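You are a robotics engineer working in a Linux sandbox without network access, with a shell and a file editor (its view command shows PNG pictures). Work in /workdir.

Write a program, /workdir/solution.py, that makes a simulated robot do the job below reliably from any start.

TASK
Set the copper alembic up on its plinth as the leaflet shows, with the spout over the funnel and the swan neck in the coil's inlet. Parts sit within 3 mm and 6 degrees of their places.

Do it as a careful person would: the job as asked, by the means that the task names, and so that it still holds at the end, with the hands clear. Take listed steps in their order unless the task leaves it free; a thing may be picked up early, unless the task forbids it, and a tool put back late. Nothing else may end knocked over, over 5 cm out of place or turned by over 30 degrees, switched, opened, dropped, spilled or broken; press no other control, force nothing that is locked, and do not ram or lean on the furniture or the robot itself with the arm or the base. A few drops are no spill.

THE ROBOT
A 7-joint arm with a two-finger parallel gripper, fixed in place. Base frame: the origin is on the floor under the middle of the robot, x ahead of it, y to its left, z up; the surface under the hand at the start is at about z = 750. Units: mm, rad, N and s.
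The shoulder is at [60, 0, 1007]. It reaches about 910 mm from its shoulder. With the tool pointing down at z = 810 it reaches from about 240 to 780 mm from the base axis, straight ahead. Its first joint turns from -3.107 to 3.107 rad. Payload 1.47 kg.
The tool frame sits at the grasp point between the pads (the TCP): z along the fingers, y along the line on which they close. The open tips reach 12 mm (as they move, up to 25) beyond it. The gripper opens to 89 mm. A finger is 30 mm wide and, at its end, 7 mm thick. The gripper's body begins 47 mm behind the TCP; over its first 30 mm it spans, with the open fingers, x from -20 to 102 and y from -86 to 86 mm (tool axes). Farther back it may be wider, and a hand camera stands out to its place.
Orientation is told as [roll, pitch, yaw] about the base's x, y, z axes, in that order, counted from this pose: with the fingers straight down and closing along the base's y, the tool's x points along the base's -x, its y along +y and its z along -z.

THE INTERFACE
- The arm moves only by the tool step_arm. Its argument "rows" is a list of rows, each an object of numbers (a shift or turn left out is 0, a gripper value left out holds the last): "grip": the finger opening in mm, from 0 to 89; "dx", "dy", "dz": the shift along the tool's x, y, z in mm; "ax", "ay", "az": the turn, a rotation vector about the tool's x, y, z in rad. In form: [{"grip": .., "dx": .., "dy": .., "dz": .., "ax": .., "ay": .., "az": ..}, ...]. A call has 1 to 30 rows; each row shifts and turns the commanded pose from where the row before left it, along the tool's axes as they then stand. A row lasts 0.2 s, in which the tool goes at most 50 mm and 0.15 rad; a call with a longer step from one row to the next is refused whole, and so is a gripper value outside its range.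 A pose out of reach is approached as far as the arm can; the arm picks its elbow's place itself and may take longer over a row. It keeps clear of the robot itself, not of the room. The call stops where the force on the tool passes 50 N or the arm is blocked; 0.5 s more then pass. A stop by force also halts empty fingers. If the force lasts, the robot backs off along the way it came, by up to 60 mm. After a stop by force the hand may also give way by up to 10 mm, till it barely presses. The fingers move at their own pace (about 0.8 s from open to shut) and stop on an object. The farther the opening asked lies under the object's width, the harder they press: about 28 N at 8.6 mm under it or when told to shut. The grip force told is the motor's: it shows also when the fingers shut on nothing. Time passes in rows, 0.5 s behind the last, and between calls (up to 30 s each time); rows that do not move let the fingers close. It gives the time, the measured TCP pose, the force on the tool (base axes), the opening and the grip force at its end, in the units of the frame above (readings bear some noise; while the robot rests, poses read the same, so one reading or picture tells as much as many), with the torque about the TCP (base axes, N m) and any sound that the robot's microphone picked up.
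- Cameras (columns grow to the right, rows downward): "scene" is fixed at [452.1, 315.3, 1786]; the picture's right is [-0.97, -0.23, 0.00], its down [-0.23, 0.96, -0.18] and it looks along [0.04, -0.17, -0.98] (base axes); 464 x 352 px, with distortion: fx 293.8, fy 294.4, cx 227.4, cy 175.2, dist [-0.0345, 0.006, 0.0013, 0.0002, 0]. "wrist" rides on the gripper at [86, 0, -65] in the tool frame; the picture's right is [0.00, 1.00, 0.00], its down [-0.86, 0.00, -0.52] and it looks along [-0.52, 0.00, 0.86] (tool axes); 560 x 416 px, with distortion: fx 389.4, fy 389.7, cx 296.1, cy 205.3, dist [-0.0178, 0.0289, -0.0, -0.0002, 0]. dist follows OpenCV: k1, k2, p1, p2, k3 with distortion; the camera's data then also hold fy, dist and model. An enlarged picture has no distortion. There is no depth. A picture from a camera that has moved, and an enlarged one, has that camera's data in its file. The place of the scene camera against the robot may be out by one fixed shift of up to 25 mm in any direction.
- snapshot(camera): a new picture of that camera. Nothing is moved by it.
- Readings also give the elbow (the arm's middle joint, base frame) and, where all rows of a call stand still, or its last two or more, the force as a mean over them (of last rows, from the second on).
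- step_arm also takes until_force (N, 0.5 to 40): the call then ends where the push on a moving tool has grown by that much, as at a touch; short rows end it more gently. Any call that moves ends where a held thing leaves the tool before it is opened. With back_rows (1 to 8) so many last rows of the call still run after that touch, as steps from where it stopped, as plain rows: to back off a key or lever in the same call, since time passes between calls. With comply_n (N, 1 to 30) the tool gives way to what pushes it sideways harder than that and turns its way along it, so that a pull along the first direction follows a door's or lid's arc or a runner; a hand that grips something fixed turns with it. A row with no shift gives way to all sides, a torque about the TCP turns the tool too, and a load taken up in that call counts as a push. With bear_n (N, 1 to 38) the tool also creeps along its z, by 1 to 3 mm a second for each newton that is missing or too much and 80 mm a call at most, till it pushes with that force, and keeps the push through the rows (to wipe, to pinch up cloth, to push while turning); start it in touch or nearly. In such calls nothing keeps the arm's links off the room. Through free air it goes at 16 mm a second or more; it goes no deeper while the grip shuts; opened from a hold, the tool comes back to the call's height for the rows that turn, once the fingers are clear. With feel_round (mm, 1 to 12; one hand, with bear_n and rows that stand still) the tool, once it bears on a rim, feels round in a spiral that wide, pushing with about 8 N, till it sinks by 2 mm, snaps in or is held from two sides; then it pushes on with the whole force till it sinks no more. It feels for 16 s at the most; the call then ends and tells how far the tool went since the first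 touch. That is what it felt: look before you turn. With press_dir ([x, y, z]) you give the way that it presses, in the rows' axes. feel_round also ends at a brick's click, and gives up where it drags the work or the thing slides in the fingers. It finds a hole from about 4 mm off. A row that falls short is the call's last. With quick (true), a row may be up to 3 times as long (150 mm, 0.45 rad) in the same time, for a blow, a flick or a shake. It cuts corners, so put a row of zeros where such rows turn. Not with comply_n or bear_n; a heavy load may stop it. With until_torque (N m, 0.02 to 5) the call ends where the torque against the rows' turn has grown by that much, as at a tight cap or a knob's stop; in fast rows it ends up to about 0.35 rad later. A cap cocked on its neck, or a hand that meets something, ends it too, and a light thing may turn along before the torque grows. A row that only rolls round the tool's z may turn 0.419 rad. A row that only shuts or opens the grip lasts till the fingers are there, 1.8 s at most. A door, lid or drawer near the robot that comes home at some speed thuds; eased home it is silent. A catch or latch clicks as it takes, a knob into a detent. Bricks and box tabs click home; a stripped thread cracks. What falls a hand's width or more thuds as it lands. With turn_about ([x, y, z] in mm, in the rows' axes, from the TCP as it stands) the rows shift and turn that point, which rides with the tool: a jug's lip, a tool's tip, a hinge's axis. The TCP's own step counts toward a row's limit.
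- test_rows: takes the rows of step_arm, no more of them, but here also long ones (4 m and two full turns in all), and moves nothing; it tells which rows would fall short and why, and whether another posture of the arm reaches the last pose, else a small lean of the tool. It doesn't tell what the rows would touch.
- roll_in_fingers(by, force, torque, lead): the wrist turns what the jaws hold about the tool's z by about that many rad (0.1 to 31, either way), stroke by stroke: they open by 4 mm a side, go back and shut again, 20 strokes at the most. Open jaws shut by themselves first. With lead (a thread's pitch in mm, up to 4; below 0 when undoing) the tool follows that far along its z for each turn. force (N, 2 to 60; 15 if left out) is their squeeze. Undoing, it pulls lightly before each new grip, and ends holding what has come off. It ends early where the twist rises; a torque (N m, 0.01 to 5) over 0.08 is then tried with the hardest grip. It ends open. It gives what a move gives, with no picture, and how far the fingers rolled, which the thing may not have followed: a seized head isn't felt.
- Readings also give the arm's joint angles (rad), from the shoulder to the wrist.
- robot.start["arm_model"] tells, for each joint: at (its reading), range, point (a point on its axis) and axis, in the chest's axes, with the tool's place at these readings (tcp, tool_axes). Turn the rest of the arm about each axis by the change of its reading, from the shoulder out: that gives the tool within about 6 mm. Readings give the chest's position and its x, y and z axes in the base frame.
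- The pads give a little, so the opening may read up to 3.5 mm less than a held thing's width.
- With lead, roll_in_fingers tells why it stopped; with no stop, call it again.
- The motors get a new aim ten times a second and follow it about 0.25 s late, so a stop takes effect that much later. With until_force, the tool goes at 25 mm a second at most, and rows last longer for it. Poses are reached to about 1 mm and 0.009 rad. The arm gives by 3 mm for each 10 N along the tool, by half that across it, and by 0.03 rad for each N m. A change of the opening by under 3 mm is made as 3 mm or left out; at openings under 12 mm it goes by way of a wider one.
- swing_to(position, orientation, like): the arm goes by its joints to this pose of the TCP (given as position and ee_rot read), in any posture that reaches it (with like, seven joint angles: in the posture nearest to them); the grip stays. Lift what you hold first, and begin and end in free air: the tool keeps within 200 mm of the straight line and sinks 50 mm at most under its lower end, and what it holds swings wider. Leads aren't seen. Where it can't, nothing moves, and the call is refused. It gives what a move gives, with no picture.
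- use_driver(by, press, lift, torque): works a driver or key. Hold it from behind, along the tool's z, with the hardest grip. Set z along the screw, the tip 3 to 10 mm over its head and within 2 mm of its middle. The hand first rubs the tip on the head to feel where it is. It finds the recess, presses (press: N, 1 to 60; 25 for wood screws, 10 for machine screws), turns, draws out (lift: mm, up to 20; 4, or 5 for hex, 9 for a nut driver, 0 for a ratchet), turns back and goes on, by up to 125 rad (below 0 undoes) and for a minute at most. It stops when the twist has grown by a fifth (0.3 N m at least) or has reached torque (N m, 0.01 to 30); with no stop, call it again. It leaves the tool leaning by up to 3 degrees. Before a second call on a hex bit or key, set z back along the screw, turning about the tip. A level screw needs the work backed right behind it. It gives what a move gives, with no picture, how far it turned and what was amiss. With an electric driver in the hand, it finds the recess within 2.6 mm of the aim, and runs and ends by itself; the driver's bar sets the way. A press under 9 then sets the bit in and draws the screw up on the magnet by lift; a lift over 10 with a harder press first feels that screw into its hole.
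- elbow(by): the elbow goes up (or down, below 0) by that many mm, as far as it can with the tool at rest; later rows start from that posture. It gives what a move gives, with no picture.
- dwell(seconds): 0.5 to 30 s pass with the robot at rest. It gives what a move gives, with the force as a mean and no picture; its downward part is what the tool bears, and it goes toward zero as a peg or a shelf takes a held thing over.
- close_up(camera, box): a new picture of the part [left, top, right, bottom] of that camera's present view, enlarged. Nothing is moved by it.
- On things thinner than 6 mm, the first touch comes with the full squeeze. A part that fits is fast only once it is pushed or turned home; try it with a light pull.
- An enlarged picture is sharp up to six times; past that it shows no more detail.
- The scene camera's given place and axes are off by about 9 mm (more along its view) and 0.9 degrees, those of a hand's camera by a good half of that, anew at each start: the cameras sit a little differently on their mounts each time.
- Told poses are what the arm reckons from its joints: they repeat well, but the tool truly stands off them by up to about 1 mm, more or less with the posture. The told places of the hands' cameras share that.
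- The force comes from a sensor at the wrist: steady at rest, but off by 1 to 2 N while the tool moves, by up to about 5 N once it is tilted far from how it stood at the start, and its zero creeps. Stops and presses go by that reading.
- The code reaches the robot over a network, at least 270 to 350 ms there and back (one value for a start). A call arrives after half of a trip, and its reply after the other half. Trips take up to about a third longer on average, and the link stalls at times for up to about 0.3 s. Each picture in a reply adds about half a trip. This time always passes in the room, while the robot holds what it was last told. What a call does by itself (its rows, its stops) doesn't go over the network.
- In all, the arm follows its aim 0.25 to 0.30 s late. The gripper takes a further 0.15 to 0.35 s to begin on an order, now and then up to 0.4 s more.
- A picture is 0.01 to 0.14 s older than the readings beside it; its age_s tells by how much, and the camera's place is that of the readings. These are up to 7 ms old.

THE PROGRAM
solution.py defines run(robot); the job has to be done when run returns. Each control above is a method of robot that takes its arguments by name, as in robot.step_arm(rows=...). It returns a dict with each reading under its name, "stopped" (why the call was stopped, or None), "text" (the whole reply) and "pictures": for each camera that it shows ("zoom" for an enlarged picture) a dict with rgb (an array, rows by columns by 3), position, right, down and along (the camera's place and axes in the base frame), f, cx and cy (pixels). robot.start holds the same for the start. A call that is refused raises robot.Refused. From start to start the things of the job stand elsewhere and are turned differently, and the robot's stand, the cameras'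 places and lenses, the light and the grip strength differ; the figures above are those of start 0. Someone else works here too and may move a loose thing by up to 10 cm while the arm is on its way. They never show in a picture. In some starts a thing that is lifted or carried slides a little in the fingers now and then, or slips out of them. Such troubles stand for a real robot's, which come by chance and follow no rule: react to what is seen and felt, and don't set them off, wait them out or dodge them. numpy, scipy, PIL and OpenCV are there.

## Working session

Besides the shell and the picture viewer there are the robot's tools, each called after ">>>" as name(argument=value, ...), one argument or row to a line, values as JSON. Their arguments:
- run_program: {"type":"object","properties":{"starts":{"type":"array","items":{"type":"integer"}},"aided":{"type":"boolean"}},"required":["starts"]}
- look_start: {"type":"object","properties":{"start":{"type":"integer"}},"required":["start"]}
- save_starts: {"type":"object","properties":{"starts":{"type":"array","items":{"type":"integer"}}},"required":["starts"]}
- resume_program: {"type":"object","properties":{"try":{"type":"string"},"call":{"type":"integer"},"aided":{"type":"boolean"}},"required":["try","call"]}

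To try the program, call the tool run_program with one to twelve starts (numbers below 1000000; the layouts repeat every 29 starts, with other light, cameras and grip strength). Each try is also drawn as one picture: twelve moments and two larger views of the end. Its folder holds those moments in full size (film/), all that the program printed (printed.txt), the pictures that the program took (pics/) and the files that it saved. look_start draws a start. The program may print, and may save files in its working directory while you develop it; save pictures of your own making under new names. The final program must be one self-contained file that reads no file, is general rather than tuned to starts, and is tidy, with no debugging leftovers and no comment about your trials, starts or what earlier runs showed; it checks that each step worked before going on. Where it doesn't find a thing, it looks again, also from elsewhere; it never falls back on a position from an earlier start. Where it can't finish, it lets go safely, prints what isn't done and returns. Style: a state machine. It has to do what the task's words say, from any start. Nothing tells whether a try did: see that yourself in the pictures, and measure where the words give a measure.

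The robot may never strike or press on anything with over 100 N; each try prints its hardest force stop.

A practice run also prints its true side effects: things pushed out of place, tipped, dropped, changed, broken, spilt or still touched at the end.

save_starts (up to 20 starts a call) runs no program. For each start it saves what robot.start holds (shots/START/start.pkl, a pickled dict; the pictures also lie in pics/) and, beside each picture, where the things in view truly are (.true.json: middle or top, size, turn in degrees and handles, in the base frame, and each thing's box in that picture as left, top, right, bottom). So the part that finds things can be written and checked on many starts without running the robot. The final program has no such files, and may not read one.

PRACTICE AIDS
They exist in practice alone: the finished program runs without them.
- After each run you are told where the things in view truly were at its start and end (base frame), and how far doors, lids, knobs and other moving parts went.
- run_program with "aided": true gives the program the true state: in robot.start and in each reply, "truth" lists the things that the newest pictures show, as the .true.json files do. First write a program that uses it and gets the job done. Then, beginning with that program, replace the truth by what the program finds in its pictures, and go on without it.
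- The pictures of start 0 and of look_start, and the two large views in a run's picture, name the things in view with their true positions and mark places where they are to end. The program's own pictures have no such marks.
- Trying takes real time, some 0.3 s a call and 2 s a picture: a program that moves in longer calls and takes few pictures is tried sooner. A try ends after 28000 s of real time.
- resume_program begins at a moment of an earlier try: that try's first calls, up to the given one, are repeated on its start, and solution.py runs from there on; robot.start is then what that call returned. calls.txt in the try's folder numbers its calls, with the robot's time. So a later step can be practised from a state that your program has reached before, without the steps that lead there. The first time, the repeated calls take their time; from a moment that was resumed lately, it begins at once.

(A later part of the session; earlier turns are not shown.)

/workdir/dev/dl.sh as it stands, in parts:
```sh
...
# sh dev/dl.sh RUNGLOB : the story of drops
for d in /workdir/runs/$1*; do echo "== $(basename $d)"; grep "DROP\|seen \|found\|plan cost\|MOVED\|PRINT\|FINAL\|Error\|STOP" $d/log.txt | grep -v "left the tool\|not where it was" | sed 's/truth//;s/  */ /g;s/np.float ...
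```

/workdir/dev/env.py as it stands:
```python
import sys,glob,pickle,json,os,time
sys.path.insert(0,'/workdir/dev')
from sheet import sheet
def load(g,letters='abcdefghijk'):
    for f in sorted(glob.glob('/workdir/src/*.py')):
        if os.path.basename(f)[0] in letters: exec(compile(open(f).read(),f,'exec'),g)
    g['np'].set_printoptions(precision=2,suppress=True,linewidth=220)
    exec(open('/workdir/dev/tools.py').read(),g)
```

View /workdir/view/a.png

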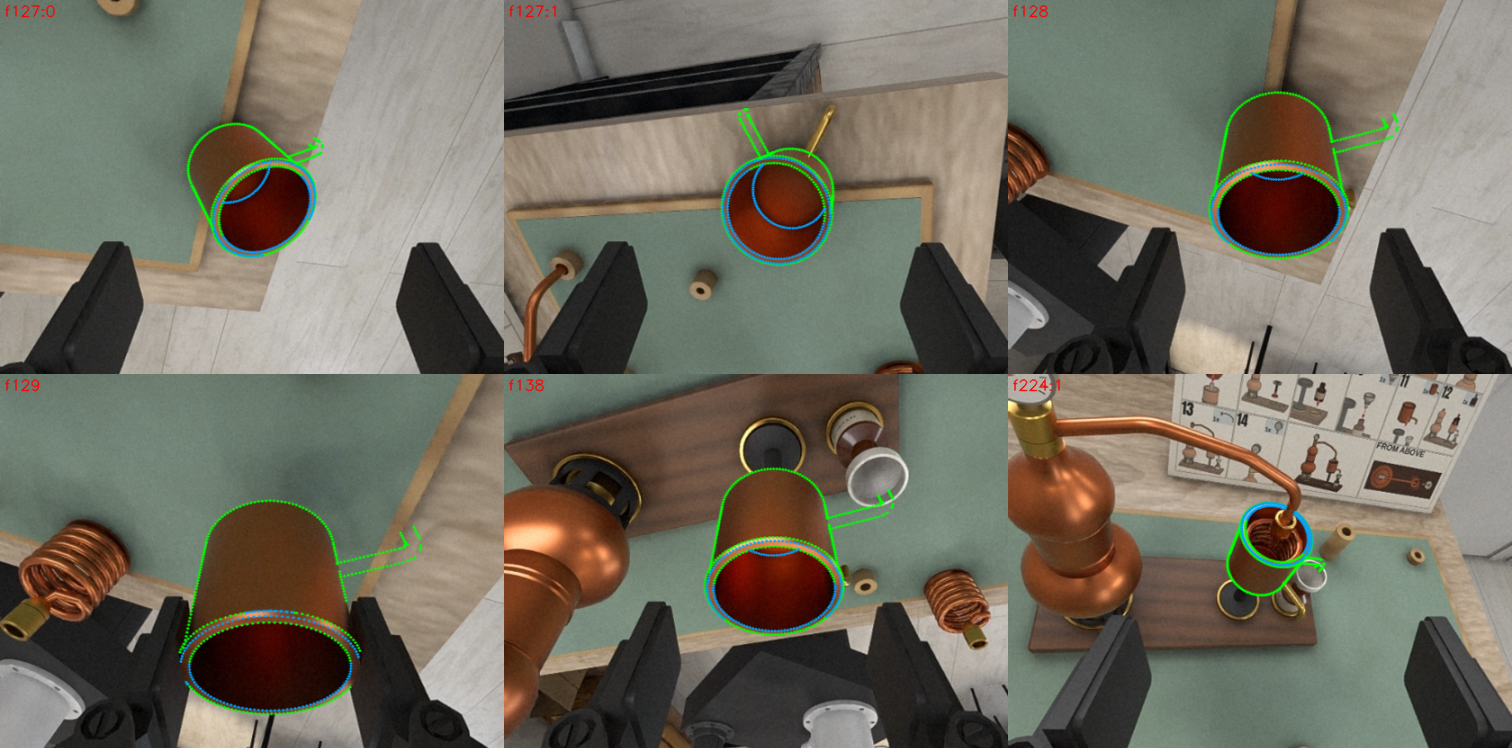

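```bash
cd /workdir && for r in 210 216; do awk '/INSPECT coil/,/INSPECT swan/' runs/022_start$r/log.txt | grep -v "group\|apparent_target\|check_others" | cut -c1-200; echo; done
```

```text
 640.1 #332 INSPECT coil
 651.1 #338    fit157 <genexpr>       coil        v[105, 106] sup 0.51 n 2001 d[0.07 0.08 1.08] r[ 0.39  0.63 -1.28]
 658.8 #341    fit158 locate          coil        v[105, 106, 107] sup 0.51 n 3183 d[0.12 0.08 0.17] r[ 0.   -0.21 -0.05]
 658.8 #341    found [105, 106, 107] [('coil', 0.68, array([522.27, 169.83, 786.29]), 'truth[522. 170. 796.] y-134.0 t0 err[0.7  0.1  0.32] myyaw-172 mytilt0')]
 658.8 #341    fit159 <genexpr>       coil        v[105, 106, 107] sup 0.50 n 3178 d[-0.03  0.1   0.13] r[-0.06 -0.06  0.87]
 658.8 #341    fit160 locate          coil        v[105, 106, 107] sup 0.51 n 3181 d[0.06 0.02 0.24] r[ 0.04 -0.02 -0.05]
 658.8 #341    plan cost 4.0 w16 lean 10>10 src[522.76 170.27 759.7 ] tilt 0 dst[704.31  -0.21 862.84] tcp[ 6.53  3.77 87.61]
 658.8 #341    seen truth[522. 170. 796.] y-134.0 t0 err[0.72 0.24 0.7 ] myyaw-135 mytilt0
 658.8 #341 GRASP coil
 675.5 #344    fit161 grasp           coil        v[108] sup 0.59 n 1031 d[-0.12 -0.19 -0.  ] r[ 0.09 -0.05  0.02]
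 677.6 #345    feel touched=False left[ 0.19 -0.14 -0.24] df[-0.2  0.3  0.1] 
 680.1 #346    feel touched=False left[ 0.08 -0.5  -0.48] df[-0.2 -0.1  0. ] 
 681.9 #347    grip 0 gap 14.8 force 28.0 f[ 0.7 -0.2  0.2] dz 0.4 q[ 0.43  0.28 -0.04  2.03 -0.15  0.93 -0.82]
 684.3 #349    fit162 look_at_load    coil        v[109] sup 0.58 n  951 d[ 0.18  0.2  -0.62] r[ 0.05 -0.21 -0.25]
 684.3 #349 CARRY coil
 689.9 #350 INSERT coil
 689.9 #351    fit163 look_at_load    coil        v[110] sup 0.54 n  952 d[ 0.08 -0.04  0.09] r[-0.   -0.12 -0.18]
 693.1 #353    fit166 look_at_load    coil        v[111] sup 0.53 n  953 d[-0.19  0.02  0.14] r[ 0.02  0.27 -0.03]
 699.0 #355    feel touched=False left[-0.45  0.67 -0.07] df[ 0.2 -0.1 -0.2] 
 702.0 #356    feel touched=False left[0.19 0.84 0.17] df[-0.1 -0.1  0.2] 
 705.2 #357    feel touched=False left[-0.16 -0.78  0.4 ] df[0.1 0.  0.1] 
 708.3 #358    feel touched=False left[-0.52 -0.31 -0.06] df[ 0.2  0.  -0.1] 
 711.2 #359    feel touched=False left[ 0.53  0.06 -0.33] df[-0.3  0.   0.1] 
 714.4 #360    feel touched=True left[-0.53 -0.07  2.3 ] df[0.4 0.1 1. ] 
 714.4 #361    fit169 look_at_load    coil        v[112] sup 0.53 n  446 d[ 0.18  0.02 -0.06] r[-0.01  0.9   0.  ]
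 714.4 #361 RELEASE coil
 716.8 #362    grip 28.0 gap 28.1 force 0.1 f[0.2 0.3 0. ] dz 0.0 q[ 0.09  0.57 -0.07  1.33 -0.11  1.16 -2.01]
 719.3 #363 CHECK coil
 719.3 #364    fit171 check           coil        v[113] sup 0.48 n  610 d[-0.83  0.88 -0.22] r[-0.38 -0.2   0.09]
 719.3 #364    placed off[-0.45 -0.39 -0.22] misfit[0.32 0.22 0.53] truth[703.   0. 899.] y-83.0 t0 err[0.47 0.08 1.09] myyaw-90 mytilt1
 719.3 #364 INSPECT swan neck

 693.5 #354 INSPECT coil
 703.9 #360    fit173 <genexpr>       coil        v[110, 111] sup 0.55 n 2045 d[-0.06  0.32  0.2 ] r[-0.11 -0.71  3.48]
 707.3 #362    fit174 locate          coil        v[110, 111, 112] sup 0.52 n 3198 d[ 0.13  0.   -0.31] r[ 0.17 -0.26  0.07]
 707.3 #362    plan cost 4.2 w16 lean 33>30 src[ 334.71 -194.56  757.13] tilt 19 dst[553.54   1.31 861.63] tcp[ 0.03  0.02 88.95]
 707.3 #362    seen truth[ 322. -195.  793.] y71.0 t19 err[ 0.91  0.29 -0.8 ] myyaw69 mytilt19
 707.3 #362 GRASP coil
 719.8 #366    fit176 grasp           coil        v[113] sup 0.59 n 1114 d[ 0.67 -0.6   0.54] r[0.53 0.04 0.4 ]
 722.1 #367    feel touched=False left[ 0.39 -0.21  0.33] df[-0.3 -0.4  0.1] 
 724.6 #368    feel touched=False left[-0.09  0.86  0.11] df[ 0.2  0.3 -0.4] 
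 726.3 #369    grip 0 gap 15.2 force 28.1 f[ 0.6 -0.7  0.3] dz 0.2 q[-0.95 -0.05 -0.03  2.52  0.54  1.09  0.01]
 728.8 #371    fit177 look_at_load    coil        v[114] sup 0.59 n 1079 d[ 0.08 -0.67 -0.34] r[-0.37 -0.24 -0.03]
 728.8 #371 CARRY coil
 739.6 #373 INSERT coil
 739.6 #374    fit178 look_at_load    coil        v[115] sup 0.56 n 1065 d[0.   0.09 0.  ] r[-0.03 -1.32 -0.  ]
 739.6 #374    SLID coil in tool frame [-1.99 -1.27  0.98] down=[0.5  0.   0.87] gap 14.7 truth[556.  -2. 978.] t1
 742.8 #376    fit181 look_at_load    coil        v[116] sup 0.54 n 1065 d[ 0.03  0.02 -0.03] r[ 0.02 -0.02 -0.02]
 751.7 #381    feel touched=False left[ 0.05 -0.34  0.46] df[-0.3 -0.2  0.3] 
 754.8 #382    feel touched=False left[-0.25 -0.14  0.16] df[ 0.1  0.1 -0.3] 
 757.9 #383    feel touched=False left[-0.05 -0.14  0.66] df[ 0.1  0.  -0.2] 
 761.0 #384    feel touched=False left[-0.75 -0.34  0.06] df[-0.2  0.   0.4] 
 764.1 #385    feel touched=False left[0.45 0.56 0.06] df[-0.2 -0.1 -0.1] 
 767.0 #386    feel touched=True left[ 0.15 -0.04  3.06] df[0.2 0.2 1. ] 
 767.0 #387    fit184 look_at_load    coil        v[117] sup 0.43 n  264 d[-0.07 -0.02 -0.01] r[ 0.09 -0.17 -0.05]
 767.0 #387 RELEASE coil
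 769.1 #388    grip 28.0 gap 28.3 force 0.1 f[ 0.2 -0.5  1.9] dz -0.1 q[-0.31 -0.01  0.48  2.19 -0.62  0.87 -1.55]
 772.4 #389 CHECK coil
 772.4 #390    fit186 check           coil        v[118] sup 0.50 n  425 d[-0.42  1.42 -0.31] r[0.19 0.15 0.32]
 772.4 #390    placed off[-1.22 -0.56 -0.31] misfit[1.48 0.31 0.42] truth[554.   0. 899.] y-84.0 t0 err[-1.62  2.1  -0.7 ] myyaw-89 mytilt0
 772.4 #390 INSPECT swan neck
```

```bash
cd /workdir && awk '/INSPECT swan/,/RECOVER/' runs/022_start206/log.txt | grep -v "check_others" | cut -c1-200 | head -70
```

```text
 652.7 #334 INSPECT swan neck
 663.0 #340    fit155 <genexpr>       swan neck   v[104, 105] sup 0.81 n  776 d[ 0.73 -1.26  1.71] r[-1.94 -1.28 -0.42]
 663.0 #340    plan cost 4.1 w7.6 lean 15>15 src[ 678.8  -179.3   758.36] tilt 0 dst[602.78  90.37 923.24] tcp[68.75 -4.02 90.71]
 663.0 #340    seen truth[ 679. -248.  801.] y-90.0 t0 err[-0.31  1.1  -0.49] myyaw-90 mytilt0
 663.0 #340 GRASP swan neck
 670.9 #343    fit156 grasp           swan neck   v[106] sup 0.83 n  302 d[ 0.13  0.04 -0.01] r[-0.06  0.12 -0.01]
 672.9 #344    feel touched=False left[-0.53 -0.42 -0.24] df[ 0.  -0.1  0. ] 
 675.4 #345    feel touched=False left[ 0.21  0.15 -0.17] df[0.  0.1 0. ] 
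 676.9 #346    grip 0 gap 7.9 force 28.0 f[0.  0.7 0.5] dz 0.3 q[-0.47  0.62  0.06  1.59  0.19  0.72 -2.07]
 678.8 #348    fit157 look_at_load    swan neck   v[107] sup 0.81 n  178 d[-0.38 -0.53 -0.28] r[-0.45 -0.42 -0.16]
 678.8 #348 CARRY swan neck
 687.6 #349 INSERT swan neck
 687.6 #350    fit158 look_at_load    swan neck   v[108] sup 0.64 n  173 d[ 1.1  -0.06  0.54] r[-0.02 -0.47  0.22]
 687.6 #350    fit159 <genexpr>       swan neck   v[108] sup 0.66 n  179 d[-0.12 -0.17  0.57] r[-0.85 -0.1  -0.13]
 687.6 #350    fit160 <genexpr>       swan neck   v[108] sup 0.68 n  178 d[-0.23  0.19  0.2 ] r[-0.8   0.37 -0.41]
 687.6 #350    fit161 <genexpr>       swan neck   v[108] sup 0.66 n  183 d[-0.1   0.   -0.75] r[-0.48  0.57  0.04]
 687.6 #350    fit162 <genexpr>       swan neck   v[108] sup 0.73 n  177 d[-0.03 -0.41 -0.2 ] r[-0.38 -0.28  0.37]
 687.6 #350    SLID swan neck in tool frame [-1.93  0.35 -2.52] down=[-0.08 -0.25  0.97] gap 7.6 truth[ 603.   20. 1006.] t4
 687.6 #350    LOADERR swan neck e(tool)[ 3.07 -1.13  3.42] tilt mine 0.2 true 4
 687.6 #350    fit163 group 12 v[108] sup 0.52 n 1216 d[ 0.22 -0.   -0.06] r-0.01 sd[0.13 0.2  0.38]
 687.6 #350    fit164 apparent_target helmet      v[108] sup 0.68 n   67 d[-0.46 -0.01  0.01] r[-0.  0.  0.]
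 687.6 #350    fit165 apparent_target coil        v[108] sup 0.46 n  126 d[-0.14 -0.   -0.  ] r[-0.02  0.01  0.  ]
 691.4 #352    fit166 look_at_load    swan neck   v[109] sup 0.65 n  171 d[ 0.07 -0.07  0.12] r[-0.03 -0.25  0.08]
 691.4 #352    LOADERR swan neck e(tool)[ 2.64 -1.43  3.19] tilt mine 0.3 true 4
 691.4 #352    fit167 group 12 v[108, 109] sup 0.52 n 2348 d[0.16 0.   0.45] r-0.04 sd[0.09 0.15 0.3 ]
 691.4 #352    fit168 apparent_target helmet      v[108, 109] sup 0.64 n  143 d[-0.26 -0.05 -0.  ] r[-0.    0.01  0.  ]
 691.4 #352    fit169 apparent_target coil        v[108, 109] sup 0.43 n  205 d[-0.2   0.18 -0.02] r[-0.02 -0.    0.  ]
 700.3 #357    feel touched=False left[ 0.58 -0.39 -0.11] df[-0.3  0.2  0.2] 
 702.2 #358    feel touched=True left[ 0.58 -0.29  7.39] df[-0.1  0.3  1.1] 
 704.5 #359    feel touched=False left[0.58 0.11 4.59] df[0.5 0.4 4.1] 
 704.5 #360    fit170 look_at_load    swan neck   v[110] sup 0.59 n  171 d[ 0.08 -0.17  0.11] r[ 0.05 -0.14 -0.16]
 704.5 #360    LOADERR swan neck e(tool)[ 3.4  -0.9   4.19] tilt mine 0.8 true 5
 704.5 #360 RELEASE swan neck
 707.1 #361    grip 19.6 gap 19.1 force 0.1 f[-0.4  0.9  0.6] dz -0.1 q[-0.23  0.02  0.26  1.96  0.06  0.91 -1.54]
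 709.5 #362 CHECK swan neck
 709.5 #363    fit171 group 12 v[111] sup 0.44 n 1916 d[ 0.32 -0.08  0.12] r-0.06 sd[0.11 0.17 0.31]
 709.5 #363    fit172 check           swan neck   v[111] sup 0.52 n  305 d[ 0.7  -0.36  0.03] r[0.01 0.03 0.3 ]
 709.5 #363    placed off[ 0.61 -0.07  0.04] misfit[0.5  1.   1.03] truth[603.  19. 972.] y-90.0 t5 err[ 1.14  3.86 -4.84] myyaw-89 mytilt1
 709.5 #363 INSPECT thermometer
 721.0 #369    fit173 <genexpr>       thermometer v[112, 113] sup 0.52 n  515 d[ 0.07 -0.44 -0.75] r[ 3.53 -0.13  1.22]
 721.0 #369    fit174 faced           thermometer v[112, 113] sup 0.47 n  512 d[ 0.02 -0.02  0.03] r[ 0.54 -0.01  0.  ]
 721.0 #369    fit175 faced           thermometer v[112, 113] sup 0.59 n  351 d[-0.01  0.01 -0.25] r[-0.45 -1.02  0.05]
 721.0 #369    ticks v112 0.2 cos 0.92
 721.0 #369    ticks v112 0.2 cos -0.92
 721.0 #369    plan cost 10.7 w28 lean 19>70 src[ 466.7  -392.16  764.06] tilt 89 dst[ 558.92 -299.73  761.54] tcp[ 0.   27.04 29.14]
 721.0 #369    seen truth[ 464. -370.  765.] y-173.0 t90 err[-0.05  0.15 -0.61] myyaw-173 mytilt89
 721.0 #369 GRASP thermometer
 728.6 #372    fit176 grasp           thermometer v[114] sup 0.50 n  183 d[-0.06  0.44 -0.03] r[-0.09 -0.08 -0.09]
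 730.7 #373    feel touched=False left[ 0.49 -0.37  0.25] df[-0.1  0.4  0.1] 
 733.2 #374    feel touched=False left[-0.16 -0.25 -0.07] df[0.1 0.1 0.1] 
 734.6 #375    grip 0 gap 28.1 force 28.0 f[0.  0.9 1.3] dz 0.4 q[-0.66  0.4  -0.04  2.13 -0.56  0.44 -1.89]
 736.8 #377    fit177 look_at_load    thermometer v[115] sup 0.69 n  137 d[-0.06 -0.17 -0.15] r[-0.41 -0.95  0.12]
 736.8 #377 CARRY thermometer
 744.0 #378 INSERT thermometer
 744.0 #379    fit178 look_at_load    thermometer v[116] sup 0.50 n  136 d[ 0.01 -0.03 -0.05] r[-0.05  0.    0.04]
 744.0 #379    fit179 <genexpr>       thermometer v[116] sup 0.49 n  135 d[-0.62 -0.14  0.93] r[-0.07 -0.08  0.18]
 744.0 #379    fit180 <genexpr>       thermometer v[116] sup 0.47 n  138 d[-1.15 -0.17  1.64] r[-0.11 -0.58  0.15]
 744.0 #379    fit181 <genexpr>       thermometer v[116] sup 0.50 n  137 d[ 0.23 -0.11  0.14] r[-0.17 -1.62  0.17]
 744.0 #379    fit182 <genexpr>       thermometer v[116] sup 0.51 n  136 d[ 0.   -0.11 -0.03] r[-0.13 -0.    0.17]
 744.0 #379    fit183 group 1 v[116] sup 0.78 n  467 d[0.22 0.13 0.36] r-0.05 sd[0.13 0.14 0.19]
 747.3 #381    fit184 look_at_load    thermometer v[117] sup 0.57 n  136 d[ 0.   -0.02 -0.01] r[-0.01 -0.03  0.02]
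 747.3 #381    fit185 group 1 v[116, 117] sup 0.74 n  825 d[0.11 0.06 0.3 ] r-0.03 sd[0.1  0.12 0.15]
 755.3 #386    feel touched=False left[-0.04  0.42  1.08] df[ 0.2 -0.2  0.2] 
 758.2 #387    feel touched=True left[-0.04  0.02  3.28] df[0.1 0.2 0.6] 
 758.2 #388    fit186 look_at_load    thermometer v[118] sup 0.56 n  122 d[ 0. -0. -0.] r[-0.02  0.07  0.01]
 758.2 #388 RELEASE thermometer
 760.5 #389    grip 40.0 gap 39.6 force 0.0 f[-0.7  1.   0.3] dz 0.0 q[-1.11  1.09  0.24  1.24  0.84  1.55 -2.34]
 763.1 #390 CHECK thermometer
 763.1 #391    fit187 check           thermometer v[119] sup 0.68 n  164 d[-0.27  0.71  0.1 ] r[-0.01 -0.01 -0.34]
 763.1 #391    placed off[ 389.29  -44.99 -228.67] misfit[391.62 228.82 120.41] truth[ 558. -300.  784.] y149.0 t0 err[1.01 1.16 0.41] myyaw150 mytilt0
```

```bash
cd /workdir && python dev/show.py 022_start206 3 0.9 f157 f158 f162 f166 f170 f172
```

```text
(no output)
```

View /workdir/view/a.png

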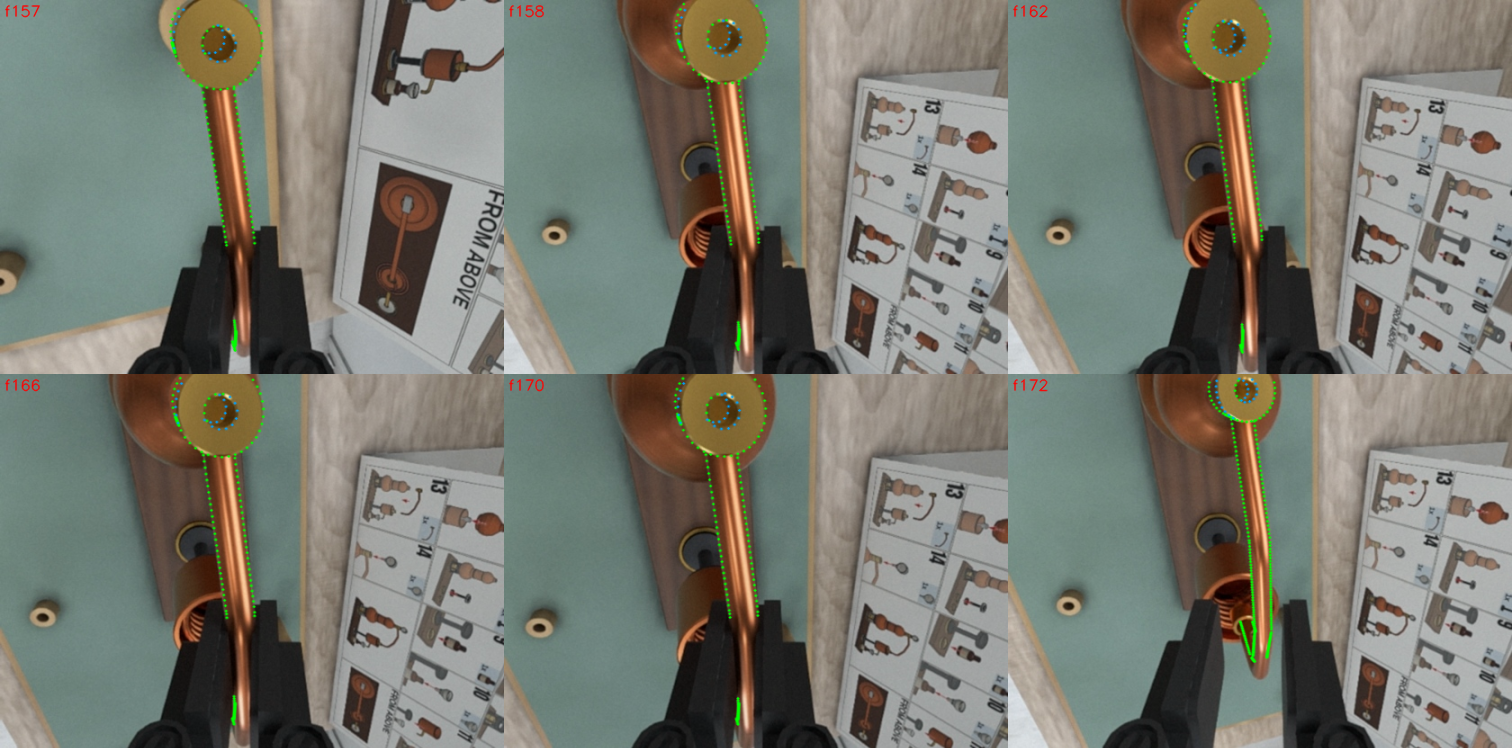

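```bash
cd /workdir && awk '/INSPECT sieve/,/END/' runs/022_start208/log.txt | grep -v "check_others\|feel\|group\|look_at_load\|lambda\|INSERT\|RELEASE\|CHECK\|CARRY\|grip \|GRASP" | sed 's/truth//;s/  */ /g;s/np.float64//g' | cut -c1-190 | head -90
```

```text
 249.8 #129 INSPECT sieve
 253.5 #130 swing 3.7s move 0.39 dq[-0.23 0. 0.23 -0. 0.01 0. -0.01] e[-0.16 0.86 -0.63] None
 260.6 #135 fit58 <genexpr> sieve v[47, 48] sup 0.73 n 552 d[-0.61 -0.15 -0.39] r[-0.27 -0.13 0. ]
 260.6 #135 plan cost 4.5 w12 lean 0>0 src[344.1 352.54 758.58] tilt 0 dst[552.65 90.14 887.98] tcp[ 0. -0. 69.72]
 260.6 #135 seen [345. 352. 786.] y-5.0 t0 err[-0.9 0.55 0.08] myyaw-90 mytilt0
 269.2 #138 fit59 grasp sieve v[49] sup 0.79 n 288 d[ 0.14 -0.52 -0.21] r[-0.02 0.24 -0. ]
 277.4 #144 SOUND -0.0001, 0.0], [0.0001, 1.0, 0.0], [0.0, 0.0, 1.0]] | heard: thud | stopped in row 6: the held thing left the tool; the commanded pose is now the measured one
 280.8 #144 STOP time_s: 280.8
position: [488.3, 259.2, 1007.9]
ee_rot: [0.0, -0.003, -2.88]
ft_force: [-0.2, -0.2, 0.1]
torque: [0.02, -0.03, -0.01]
finger_gap: 0.0
gripper_force: 21.3
joint angles: [0.62, 0.084, -0.079, 1.824, 0.009, 1.239, 0.276]
elbow: [124.9, 40.9, 1295.1]
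joints allow a turn about the tool's z of: [2.793, -3.316]
chest position: [-0.0, 0.0, 1007.0]
chest axes: [[1.0, -0.0001, 0.0], [0.0001, 
 280.8 #144 !! Setback('the arm stopped: stopped in row 6: the held thing left the tool; the commanded pose is now the measured one')
 280.8 #144 PRINT carry: the arm stopped: stopped in row 6: the held thing left the tool; the commanded pose is now the measured one
 280.8 #144 RECOVER sieve
 280.8 #144 PRINT The sieve is not where it was.
 284.5 #146 SEARCH sieve
 296.4 #155 found [51, 52, 53, 54] [('sieve', 0.44, array([489.93, 269.7 , 775.24]), '[498. 261. 772.] y58.0 t106 err[-0.72 0.7 -0.47] myyaw43 mytilt109')]
 296.4 #155 INSPECT sieve
 306.2 #159 fit61 <genexpr> sieve v[55, 56] sup 0.44 n 556 d[ 0.02 -0.13 -1.1 ] r[-0.56 -0.45 -0.19]
 306.2 #159 found [55, 56] []
 306.2 #159 seen [498. 261. 772.] y58.0 t106 err[-0.7 0.57 -1.58] myyaw43 mytilt108
 306.2 #159 MAKE_ROOM sieve
 306.2 #159 PRINT The sieve cannot be reached as it lies.
 306.2 #159 INSPECT helmet
 325.3 #165 fit63 <genexpr> helmet v[57, 58] sup 0.61 n 540 d[-0.69 -0.14 0.36] r[0.23 0.5 0.02]
 325.3 #165 plan cost 7.9 w57 lean 10>10 src[547.76 203.81 758.58] tilt 0 dst[613.39 300.9 758.61] tcp[-1.53 1.53 34.24]
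 325.3 #165 seen [549. 203. 789.] y-32.0 t0 err[-1.06 0.72 -0.42] myyaw-90 mytilt0
 334.6 #170 fit65 grasp helmet v[59] sup 0.70 n 328 d[ 0.01 -0.92 -0.1 ] r[-0.18 -0.31 -0. ]
 348.0 #179 fit70 <genexpr> helmet v[62] sup 0.37 n 144 d[-0.5 -0.17 1.36] r[ 0.01 -1.37 0.02]
 348.0 #179 fit71 <genexpr> helmet v[62] sup 0.37 n 139 d[ 0.33 -0.16 0.07] r[ 0.18 -0.94 0.01]
 348.0 #179 fit72 <genexpr> helmet v[62] sup 0.41 n 137 d[0.01 0.14 0.47] r[ 0.15 -0.89 0.02]
 348.0 #179 fit73 <genexpr> helmet v[62] sup 0.39 n 147 d[ 0.05 -0.35 -0.58] r[-0.04 -0.02 0.03]
 360.3 #188 fit75 check helmet v[64] sup 0.69 n 325 d[ 0.06 0.01 -0.4 ] r[ 0.05 -0. 0. ]
 360.3 #188 placed off[-210.16 62.27 -160.94] misfit[219.24 160.8 0.33] [614. 301. 789.] y-47.0 t0 err[-0.53 -0.23 -0.82] myyaw-105 mytilt0
 360.3 #188 INSPECT sieve
 371.5 #194 fit76 <genexpr> sieve v[65, 66] sup 0.43 n 558 d[-0.01 -0.43 0.02] r[-0.65 -0.65 0.22]
 371.5 #194 found [65, 66] [('sieve', 0.36, array([489.95, 269.16, 774.16]), '[498. 261. 772.] y58.0 t106 err[-0.6 0.08 -1.17] myyaw43 mytilt107')]
 371.5 #194 fit77 <genexpr> sieve v[65, 66] sup 0.44 n 557 d[-0.01 -0.01 -0.2 ] r[ 0.09 0.09 -0.05]
 371.5 #194 seen [498. 261. 772.] y58.0 t106 err[-0.61 0.07 -1.37] myyaw43 mytilt107
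 371.5 #194 MAKE_ROOM sieve
 371.5 #194 PRINT The sieve cannot be reached as it lies.
 371.5 #194 INSPECT helmet
 387.9 #198 fit79 <genexpr> helmet v[67, 68] sup 0.61 n 542 d[0.09 0.63 0.31] r[0.37 0.6 0.03]
 387.9 #198 plan cost 7.8 w57 lean 1>0 src[613.33 301.62 758.5 ] tilt 1 dst[613.39 300.9 758.61] tcp[ 7.78 -7.78 37.43]
 387.9 #198 seen [614. 301. 789.] y-47.0 t0 err[-0.44 0.41 -0.5 ] myyaw-105 mytilt1
 392.8 #201 fit81 grasp helmet v[69] sup 0.74 n 271 d[-0.39 -0.54 -0.64] r[-0.27 -0.15 0. ]
 406.3 #210 fit85 <genexpr> helmet v[72] sup 0.58 n 175 d[ 0.55 0.03 -0.36] r[-0. -0.9 0.01]
 406.3 #210 fit86 <genexpr> helmet v[72] sup 0.56 n 122 d[ 0.23 0.04 -0.31] r[0.11 0.67 0.06]
 406.3 #210 fit87 <genexpr> helmet v[72] sup 0.56 n 175 d[ 0.41 0.05 -0.16] r[ 0.06 -1.66 0.02]
 406.3 #210 fit88 <genexpr> helmet v[72] sup 0.58 n 158 d[-0.21 -0.03 0.2 ] r[-0.06 1.37 -0.02]
 416.1 #217 fit90 check helmet v[74] sup 0.70 n 267 d[-0.14 -0.05 -0.39] r[-0.17 0.01 0.01]
 416.1 #217 placed off[-210.49 62.51 -161.07] misfit[219.56 160.93 0.23] [615. 301. 789.] y-47.0 t0 err[-1.13 -0.01 -0.95] myyaw-105 mytilt0
 416.1 #217 INSPECT sieve
 426.3 #223 fit91 <genexpr> sieve v[75, 76] sup 0.42 n 558 d[-0.23 0.45 -0.47] r[0.88 0.79 0.07]
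 426.3 #223 found [75, 76] []
 426.3 #223 plan cost 16.4 w5.9 lean 2>14 src[479.44 280.73 778.73] tilt 108 dst[444.45 239.88 781.18] tcp[ 0. 25.23 24.2 ]
 426.3 #223 seen [498. 261. 772.] y58.0 t106 err[-0.84 0.52 -1.84] myyaw43 mytilt108
 440.8 #226 fit93 grasp sieve v[77] sup 0.39 n 249 d[ 0.03 0.07 -0.08] r[-0.12 -0.11 0.02]
 458.2 #235 fit97 <genexpr> sieve v[80] sup 0.53 n 197 d[ 0.04 0.06 -0.08] r[-0.07 0.03 0.02]
 458.2 #235 fit98 <genexpr> sieve v[80] sup 0.55 n 197 d[-0.11 0.02 0.16] r[-0.04 0.32 -0.03]
 458.2 #235 fit99 <genexpr> sieve v[80] sup 0.50 n 192 d[ 0.57 0.09 -0.75] r[-0.13 -1.44 -0.03]
 458.2 #235 fit100 <genexpr> sieve v[80] sup 0.53 n 195 d[ 0.22 0.07 -0.43] r[-0.1 -0.95 -0.02]
 468.2 #242 fit102 check sieve v[82] sup 0.13 n 259 d[ 1.12 0.42 -0.11] r[-0. 0.03 0.51]
 468.2 #242 placed off[-147.28 -106.21 -109.69] misfit[201.33 144.61 106.83] [419. 243. 772.] y-83.0 t106 err[ 0.39 -2.04 -1.13] myyaw-96 mytilt107
 468.2 #242 INSPECT sieve
 478.7 #247 fit103 <genexpr> sieve v[83, 84] sup 0.51 n 549 d[-1.07 2.09 0.66] r[-1.58 0.89 8.72]
 478.7 #247 found [83, 84] [('sieve', 0.4, array([429.46, 243.14, 774.61]), '[419. 243. 772.] y-83.0 t106 err[-0.59 0.01 -0.49] myyaw-89 mytilt106')]
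 478.7 #247 fit104 <genexpr> sieve v[83, 84] sup 0.51 n 548 d[-0.09 0.06 0.06] r[ 0. -0.18 0. ]
 478.7 #247 plan cost 16.3 w5.9 lean 9>9 src[444.77 243.36 779.07] tilt 106 dst[444.79 241.24 779.55] tcp[-6.53 24.37 24.2 ]
 478.7 #247 seen [419. 243. 772.] y-83.0 t106 err[-0.68 0.06 -0.46] myyaw-87 mytilt106
 490.5 #250 fit105 grasp sieve v[85] sup 0.49 n 248 d[ 0.65 -0.34 -0.21] r[ 0.01 0.07 -0.11]
 503.7 #259 fit109 <genexpr> sieve v[88] sup 0.53 n 197 d[-0.06 0.03 0.02] r[0.01 0.26 0.15]
 503.7 #259 fit110 <genexpr> sieve v[88] sup 0.50 n 192 d[ 0.69 0.08 -0.85] r[-0.06 -0.89 0.11]
 503.7 #259 fit111 <genexpr> sieve v[88] sup 0.53 n 197 d[-0.27 0.04 0.08] r[ 0. -0.15 0.15]
 503.7 #259 fit112 <genexpr> sieve v[88] sup 0.53 n 197 d[ 0.06 0.04 -0.08] r[0.02 0.55 0.18]
 516.2 #268 fit114 check sieve v[90] sup 0.36 n 248 d[ 0.62 1.07 -0.1 ] r[-0.03 0.07 1.76]
 516.2 #268 placed off[-151.92 -106.32 -109.85] misfit[202.93 144.6 106.47] [419. 242. 772.] y-85.0 t106 err[-0.06 0.69 -1.12] myyaw-85 mytilt106
 516.2 #268 INSPECT sieve
 526.9 #273 fit115 <genexpr> sieve v[91, 92] sup 0.50 n 549 d[-0.75 -0.7 0.07] r[-0.56 0.73 3.09]
 526.9 #273 found [91, 92] [('sieve', 0.4, array([429.32, 242.11, 773.98]), '[419. 242. 772.] y-85.0 t106 err[-0.74 -0.08 -1.07] myyaw-89 mytilt105')]
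 526.9 #273 fit116 <genexpr> sieve v[91, 92] sup 0.49 n 520 d[-0.02 0.06 0.07] r[-0.01 -0.28 0.11]
 526.9 #273 plan cost 16.6 w5.9 lean 8>8 src[444.67 242.48 778.34] tilt 106 dst[417.85 267.41 779.59] tcp[-12.62 21.85 24.2 ]
```

```bash
cd /workdir && awk '/INSPECT thermo/,/END/' runs/022_start228/log.txt | grep -v "check_others" | sed 's/truth//;s/  */ /g;s/np.float64//g' | cut -c1-170 | awk 'NR<62 || NR>125' | head -125
```

```text
 670.9 #340 INSPECT thermometer
 682.6 #346 fit170 <genexpr> thermometer v[112, 113] sup 0.61 n 343 d[-0.27 0.45 -0.89] r[-0.93 1.97 -2.64]
 682.6 #346 fit171 faced thermometer v[112, 113] sup 0.59 n 343 d[-0.01 0.05 0.04] r[ 0.01 0.4 -0.24]
 682.6 #346 fit172 faced thermometer v[112, 113] sup 0.46 n 505 d[0.09 0.12 0.59] r[ 1.18 1.03 -1.01]
 682.6 #346 ticks v112 0.3 cos -0.91
 682.6 #346 ticks v112 0.3 cos 0.90
 682.6 #346 plan cost 11.7 w28 lean 9>80 src[ 575.93 -284.77 762.77] tilt 89 dst[ 609.07 -349.75 761.68] tcp[-0. 24.4 35.3]
 682.6 #346 seen [ 597. -292. 765.] y72.0 t90 err[ 0.28 0.19 -2.09] myyaw72 mytilt89
 682.6 #346 GRASP thermometer
 687.9 #349 fit173 grasp thermometer v[114] sup 0.62 n 184 d[-0.25 0.17 0.25] r[ 0.06 0.15 -0.05]
 689.9 #350 feel touched=False left[-0.12 0.41 0.18] df[ 0.2 -0.4 0.1] 
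 692.4 #351 feel touched=False left[-0.01 0.59 0.17] df[ 0.2 0.6 -0.4] 
 694.0 #352 grip 0 gap 28.1 force 28.3 f[-0.2 -0.9 0.1] dz 0.1 q[-0.48 0.85 -0.01 1.28 -0.02 1.17 -0.16]
 696.8 #354 fit174 look_at_load thermometer v[115] sup 0.67 n 134 d[ 0.42 -0.38 -0.47] r[ 0.33 -1.1 -0.06]
 696.8 #354 CARRY thermometer
 702.7 #355 INSERT thermometer
 702.7 #356 fit175 look_at_load thermometer v[116] sup 0.61 n 133 d[ 0.1 -0.04 -0.14] r[ 0.02 -0.03 -0.04]
 702.7 #356 LOADERR thermometer e(tool)[-0.49 -0.83 2.49] tilt mine 0.3 true 1
 702.7 #356 fit176 group 1 v[116] sup 0.76 n 473 d[ 0.37 1.43 -1.13] r0.03 sd[0.16 0.14 0.21]
 705.6 #358 fit177 look_at_load thermometer v[117] sup 0.60 n 133 d[ 0.04 0.01 -0.04] r[-0. -0.05 -0.02]
 705.6 #358 LOADERR thermometer e(tool)[-0.66 -0.63 2.37] tilt mine 0.2 true 1
 705.6 #358 fit178 group 1 v[116, 117] sup 0.75 n 942 d[ 0.41 1.59 -1.25] r0.03 sd[0.12 0.1 0.14]
 710.3 #360 feel touched=False left[0.12 0.01 0.38] df[0.1 0.3 0.3] 
 712.1 #361 feel touched=True left[-0.07 0.13 7.56] df[ 0.1 0.3 -0.5] 
 713.8 #362 feel touched=True left[ 0.03 -0.07 7.06] df[-0.3 -0.1 2.6] 
 713.8 #363 fit179 look_at_load thermometer v[118] sup 0.55 n 121 d[ 0.02 -0.02 -0.03] r[ 0. 0.04 -0. ]
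 713.8 #363 LOADERR thermometer e(tool)[-1.06 -1.07 2.03] tilt mine 0.1 true 1
 716.2 #365 fit180 look_at_load thermometer v[119] sup 0.59 n 134 d[ 0.03 0.01 -0.04] r[-0.01 -0. -0.02]
 716.2 #365 LOADERR thermometer e(tool)[-0.5 -0.47 2.24] tilt mine 0.1 true 1
 716.2 #365 fit181 group 1 v[116, 119] sup 0.74 n 940 d[ 0.44 1.51 -1.25] r0.04 sd[0.12 0.1 0.14]
 720.3 #367 feel touched=True left[ 0.17 -0.16 6.71] df[0.1 0.1 0.7] 
 720.3 #368 fit182 look_at_load thermometer v[120] sup 0.59 n 133 d[ 0.03 -0.01 -0.04] r[ 0. -0.02 0. ]
 720.3 #368 LOADERR thermometer e(tool)[-0.17 -0.49 2.17] tilt mine 0.1 true 1
 722.5 #370 fit183 look_at_load thermometer v[121] sup 0.60 n 133 d[ 0.03 0.02 -0.03] r[-0.01 0. -0.03]
 722.5 #370 LOADERR thermometer e(tool)[-0.97 -0.25 2.07] tilt mine 0.1 true 1
 722.5 #370 fit184 group 1 v[116, 121] sup 0.75 n 940 d[ 0.4 1.51 -1.21] r0.03 sd[0.12 0.1 0.14]
 727.3 #372 feel touched=False left[-0.72 -0.74 -0.32] df[-0.6 -1.1 0.2] 
 729.0 #373 feel touched=True left[-0.44 -0.77 7.96] df[1.1 0.7 0. ] 
 730.9 #374 feel touched=True left[-0.54 -0.57 6.86] df[-0.3 0.4 2. ] 
 730.9 #375 fit185 look_at_load thermometer v[122] sup 0.55 n 120 d[ 0.03 -0.02 -0.02] r[ 0.01 0.02 -0. ]
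 733.3 #377 fit186 look_at_load thermometer v[123] sup 0.60 n 133 d[ 0.02 0.01 -0.04] r[-0.01 -0.03 -0.02]
 733.3 #377 fit187 group 1 v[116, 123] sup 0.75 n 940 d[ 0.4 1.56 -1.23] r0.03 sd[0.12 0.1 0.14]
 737.8 #379 feel touched=True left[ 0.21 -0.57 3.92] df[ 0.7 -0.7 0.5] 
 737.8 #380 fit188 look_at_load thermometer v[124] sup 0.61 n 129 d[ 0.03 0. -0.03] r[-0.01 -0.03 -0.01]
 740.0 #382 fit189 look_at_load thermometer v[125] sup 0.60 n 133 d[ 0.02 -0. -0.03] r[-0.01 -0.03 -0.03]
 740.0 #382 fit190 group 1 v[116, 125] sup 0.74 n 943 d[ 0.44 1.52 -1.2 ] r0.02 sd[0.12 0.1 0.14]
 744.4 #384 feel touched=True left[0.57 0.14 2.39] df[ 0.3 -0.7 -0.1] 
 747.2 #385 feel touched=True left[0.74 0.07 6.87] df[-1.3 1.4 1.5] 
 747.2 #386 fit191 look_at_load thermometer v[126] sup 0.58 n 120 d[ 0.01 -0.01 -0.02] r[ 0. 0.01 -0. ]
 749.7 #388 fit192 look_at_load thermometer v[127] sup 0.59 n 133 d[-0.02 0. -0.01] r[-0. 0.1 -0.01]
 749.7 #388 fit193 group 1 v[116, 127] sup 0.75 n 937 d[ 0.38 1.55 -1.25] r0.03 sd[0.12 0.1 0.14]
 757.3 #393 feel touched=True left[0.07 0.14 5.92] df[ 0.9 1.9 -0.2] 
 757.3 #394 fit194 look_at_load thermometer v[128] sup 0.58 n 133 d[-0.01 -0.01 -0.01] r[-0. 0.11 -0.01]
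 759.5 #396 fit195 look_at_load thermometer v[129] sup 0.60 n 133 d[-0.02 -0.01 -0.02] r[-0. 0.06 -0.01]
 759.5 #396 fit196 group 1 v[116, 129] sup 0.74 n 935 d[ 0.34 1.54 -1.21] r0.02 sd[0.12 0.1 0.14]
 763.2 #398 feel touched=True left[ 0.14 -0.33 7.72] df[0.3 0.1 1.1] 
 763.2 #399 fit197 look_at_load thermometer v[130] sup 0.60 n 134 d[-0.01 -0.01 -0.02] r[0. 0.06 0.01]
 765.5 #401 fit198 look_at_load thermometer v[131] sup 0.59 n 132 d[-0. 0.02 -0.02] r[-0.01 0.07 -0.02]
 765.5 #401 fit199 group 1 v[116, 131] sup 0.75 n 938 d[ 0.31 1.5 -1.17] r0.02 sd[0.12 0.1 0.14]
 769.6 #403 feel touched=True left[-0.01 -0.18 7.3 ] df[-0.3 0. 0.8] 
 769.6 #404 fit200 look_at_load thermometer v[132] sup 0.59 n 132 d[-0. -0.01 -0.03] r[-0. 0.03 -0.01]
 882.6 #490 fit240 grasp thermometer v[158] sup 0.65 n 183 d[-0.11 -0.05 0.09] r[-0.03 -0.06 0.18]
 884.6 #491 feel touched=False left[-0.03 0.01 0.49] df[-0.1 -0.1 0.6] 
 887.1 #492 feel touched=False left[ 0.13 0.09 -0.2 ] df[ 0.2 0.3 -0.3] 
 888.8 #493 grip 0 gap 28.1 force 27.5 f[-0.2 -1.6 -0.6] dz -0.1 q[-0.49 0.66 -0.01 1.6 -0.06 1.24 -0.14]
 890.7 #495 fit241 look_at_load thermometer v[159] sup 0.76 n 134 d[-0.04 -0.05 -0.31] r[ 0.04 0.24 -0.49]
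 890.7 #495 CARRY thermometer
 896.6 #496 INSERT thermometer
 896.6 #497 fit242 look_at_load thermometer v[160] sup 0.61 n 136 d[ 0.04 0.03 -0.08] r[-0.04 0.19 -0.07]
 896.6 #497 fit243 <genexpr> thermometer v[160] sup 0.60 n 135 d[-0.64 -0.02 0.8 ] r[ 0.08 0.38 -0.17]
 896.6 #497 fit244 <genexpr> thermometer v[160] sup 0.62 n 136 d[-0.1 -0.01 0.15] r[ 0.03 0.35 -0.14]
 896.6 #497 fit245 <genexpr> thermometer v[160] sup 0.61 n 135 d[-0.08 -0.02 0.4 ] r[ 0.08 -0.73 -0.16]
 896.6 #497 fit246 <genexpr> thermometer v[160] sup 0.56 n 140 d[-0.99 0.09 1.72] r[-0.03 -1.43 -0.05]
 896.6 #497 fit247 group 1 v[160] sup 0.76 n 477 d[ 0.1 1.28 -1.48] r0.02 sd[0.15 0.13 0.19]
 899.9 #499 fit248 look_at_load thermometer v[161] sup 0.61 n 136 d[-0. -0.01 -0.04] r[-0. -0.01 -0.01]
 899.9 #499 fit249 group 1 v[160, 161] sup 0.76 n 891 d[ 0.16 1.3 -1.5 ] r0.02 sd[0.11 0.1 0.14]
 904.7 #501 feel touched=False left[0.32 0.35 0.19] df[-0.2 0.1 0.6] 
 907.4 #502 feel touched=True left[ 0.34 -0.1 3.58] df[-0.2 0. 0.1] 
 907.4 #503 fit250 look_at_load thermometer v[162] sup 0.61 n 123 d[ 0.02 -0.02 -0.05] r[ 0. -0.01 -0.01]
 907.4 #503 LOADERR thermometer e(tool)[-0.59 -0.82 2.05] tilt mine 0.2 true 1
 907.4 #503 RELEASE thermometer
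 909.4 #504 grip 40.0 gap 39.6 force 0.0 f[-3.3 3.2 0.1] dz 0.0 q[-1.3 1.08 0.53 1.4 0.85 1.11 -2.23]
 911.9 #505 CHECK thermometer
 911.9 #506 fit251 check thermometer v[163] sup 0.73 n 150 d[0.65 0.16 0.14] r[-0.02 0.04 -0.01]
 911.9 #506 placed off[ 387.59 -43.36 -229.52] misfit[390.27 228.82 140.03] [ 609. -350. 784.] y130.0 t0 err[ 0.98 1.88 -1.19] myyaw130 mytilt0
 911.9 #506 INSPECT thermometer
 922.0 #512 fit252 <genexpr> thermometer v[164, 165] sup 0.72 n 346 d[-0.74 -2.05 0.38] r[-0.42 0.88 -0.26]
 924.5 #514 fit253 faced thermometer v[164, 165, 166] sup 0.70 n 489 d[-0.02 0.01 -0.04] r[ 0.01 -0.12 0.01]
 924.5 #514 fit254 faced thermometer v[164, 165, 166] sup 0.62 n 561 d[-0.13 -0.09 0.03] r[-0.09 0.08 0.22]
 924.5 #514 ticks v166 0.7 cos -0.80
 924.5 #514 ticks v166 0.7 cos 0.81
 924.5 #514 plan cost 4.1 w28 lean 1>0 src[ 608.81 -350.48 760.67] tilt 1 dst[653.23 39.72 989.14] tcp[-0. 0. 49.77]
 924.5 #514 seen [ 609. -350. 784.] y130.0 t0 err[ 0.22 -0.16 -0.86] myyaw130 mytilt1
 924.5 #514 GRASP thermometer
 930.0 #517 fit255 grasp thermometer v[167] sup 0.64 n 159 d[-0.12 0.35 -0.01] r[ 0.07 -0.11 0.03]
 932.0 #518 feel touched=False left[ 0.36 0.38 -0.72] df[-0.2 -0.3 0.2] 
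 934.5 #519 feel touched=False left[ 0.1 0.35 -0.12] df[0.3 0.2 0.2] 
 936.2 #520 grip 0 gap 28.1 force 27.7 f[-0.8 -0.7 -0.1] dz 0.4 q[-0.54 0.79 -0.03 1.34 0. 1.01 1.88]
 938.1 #522 fit256 look_at_load thermometer v[168] sup 0.64 n 135 d[-0.14 0.19 -0.32] r[ 0. -0.69 -0.06]
 938.1 #522 CARRY thermometer
 951.3 #524 INSERT thermometer
 951.3 #525 fit257 look_at_load thermometer v[169] sup 0.65 n 136 d[ 0.05 0.02 -0.07] r[ 0.04 0.03 -0.01]
 951.3 #525 fit258 group 13 v[169] sup 0.54 n 3299 d[-0.05 0.14 -0.76] r-0.08 sd[0.08 0.07 0.15]
 951.3 #525 fit259 apparent_target swan neck v[169] sup 0.69 n 405 d[ 0.1 -0.14 -0.02] r[ 0.07 -0.01 0.12]
 954.6 #527 fit260 look_at_load thermometer v[170] sup 0.66 n 136 d[ 0.01 0.01 -0.02] r[ 0.01 -0.04 -0.01]
 954.6 #527 fit261 group 13 v[169, 170] sup 0.53 n 6439 d[ 0.01 -0.06 -0.2 ] r-0.03 sd[0.06 0.05 0.11]
 954.6 #527 fit262 apparent_target swan neck v[169, 170] sup 0.69 n 737 d[ 0.03 -0.07 -0.03] r[0.01 0. 0.09]
 963.5 #532 feel touched=False left[-0.08 -0.54 0.68] df[ 0.5 -0.1 -0.2] 
 966.3 #533 feel touched=True left[0.42 0.06 3.78] df[0. 0.7 0.4] 
 966.3 #534 fit263 look_at_load thermometer v[171] sup 0.64 n 118 d[ 0.03 0.01 -0.01] r[-0. 0.03 -0.01]
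 966.3 #534 RELEASE thermometer
 968.3 #535 grip 40.0 gap 40.5 force 0.0 f[-0.8 0.1 -0.9] dz 0.0 q[-0.19 0.43 0.35 1.3 -0.15 1.42 0.15]
 970.8 #536 CHECK thermometer
 970.8 #537 fit264 group 13 v[172] sup 0.53 n 3373 d[ 0.12 -0.01 0.19] r-0.00 sd[0.08 0.08 0.16]
 970.8 #537 fit265 check thermometer v[172] sup 0.61 n 158 d[-0.03 0.11 0.05] r[-0. -0.03 0.09]
 970.8 #537 placed off[-0.04 0.57 0.05] misfit[0.52 0.05 0.15] [ 654. 40. 1012.] y-90.0 t0 err[-0.3 -0.17 -1.11] myyaw-90 mytilt0
 970.8 #537 REVIEW thermometer
 980.7 #542 fit266 review burner v[173, 174] sup 0.47 n 73 d[0.12 0.32 0.08] r[-0.03 -0.03 0. ]
 980.7 #542 fit267 review stove ring v[173, 174] sup 0.41 n 589 d[0.94 0.99 0.42] r[-0.07 0. -0.35]
 980.7 #542 fit268 review boiler v[173, 174] sup 0.60 n 618 d[0.86 0.63 0.79] r[-0.16 0.5 -0.01]
 980.7 #542 fit269 review column v[173, 174] sup 0.45 n 474 d[1.49 1.01 0.03] r[-0.21 -0.19 0.01]
 980.7 #542 fit270 review sieve v[173, 174] sup 0.00 n 0 d[0. 0. 0.] r[0. 0. 0.]
 980.7 #542 fit271 review helmet v[173, 174] sup 0.64 n 312 d[ 0.27 -0.46 -0.22] r[ 0.2 -0.01 0. ]
 980.7 #542 fit272 review pedestal v[173, 174] sup 0.63 n 477 d[0.53 0.36 0.12] r[-0.44 0.12 0. ]
 980.7 #542 fit273 review phial v[173, 174] sup 0.62 n 384 d[1.62 0.87 0.4 ] r[-0.1 0.09 0. ]
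```

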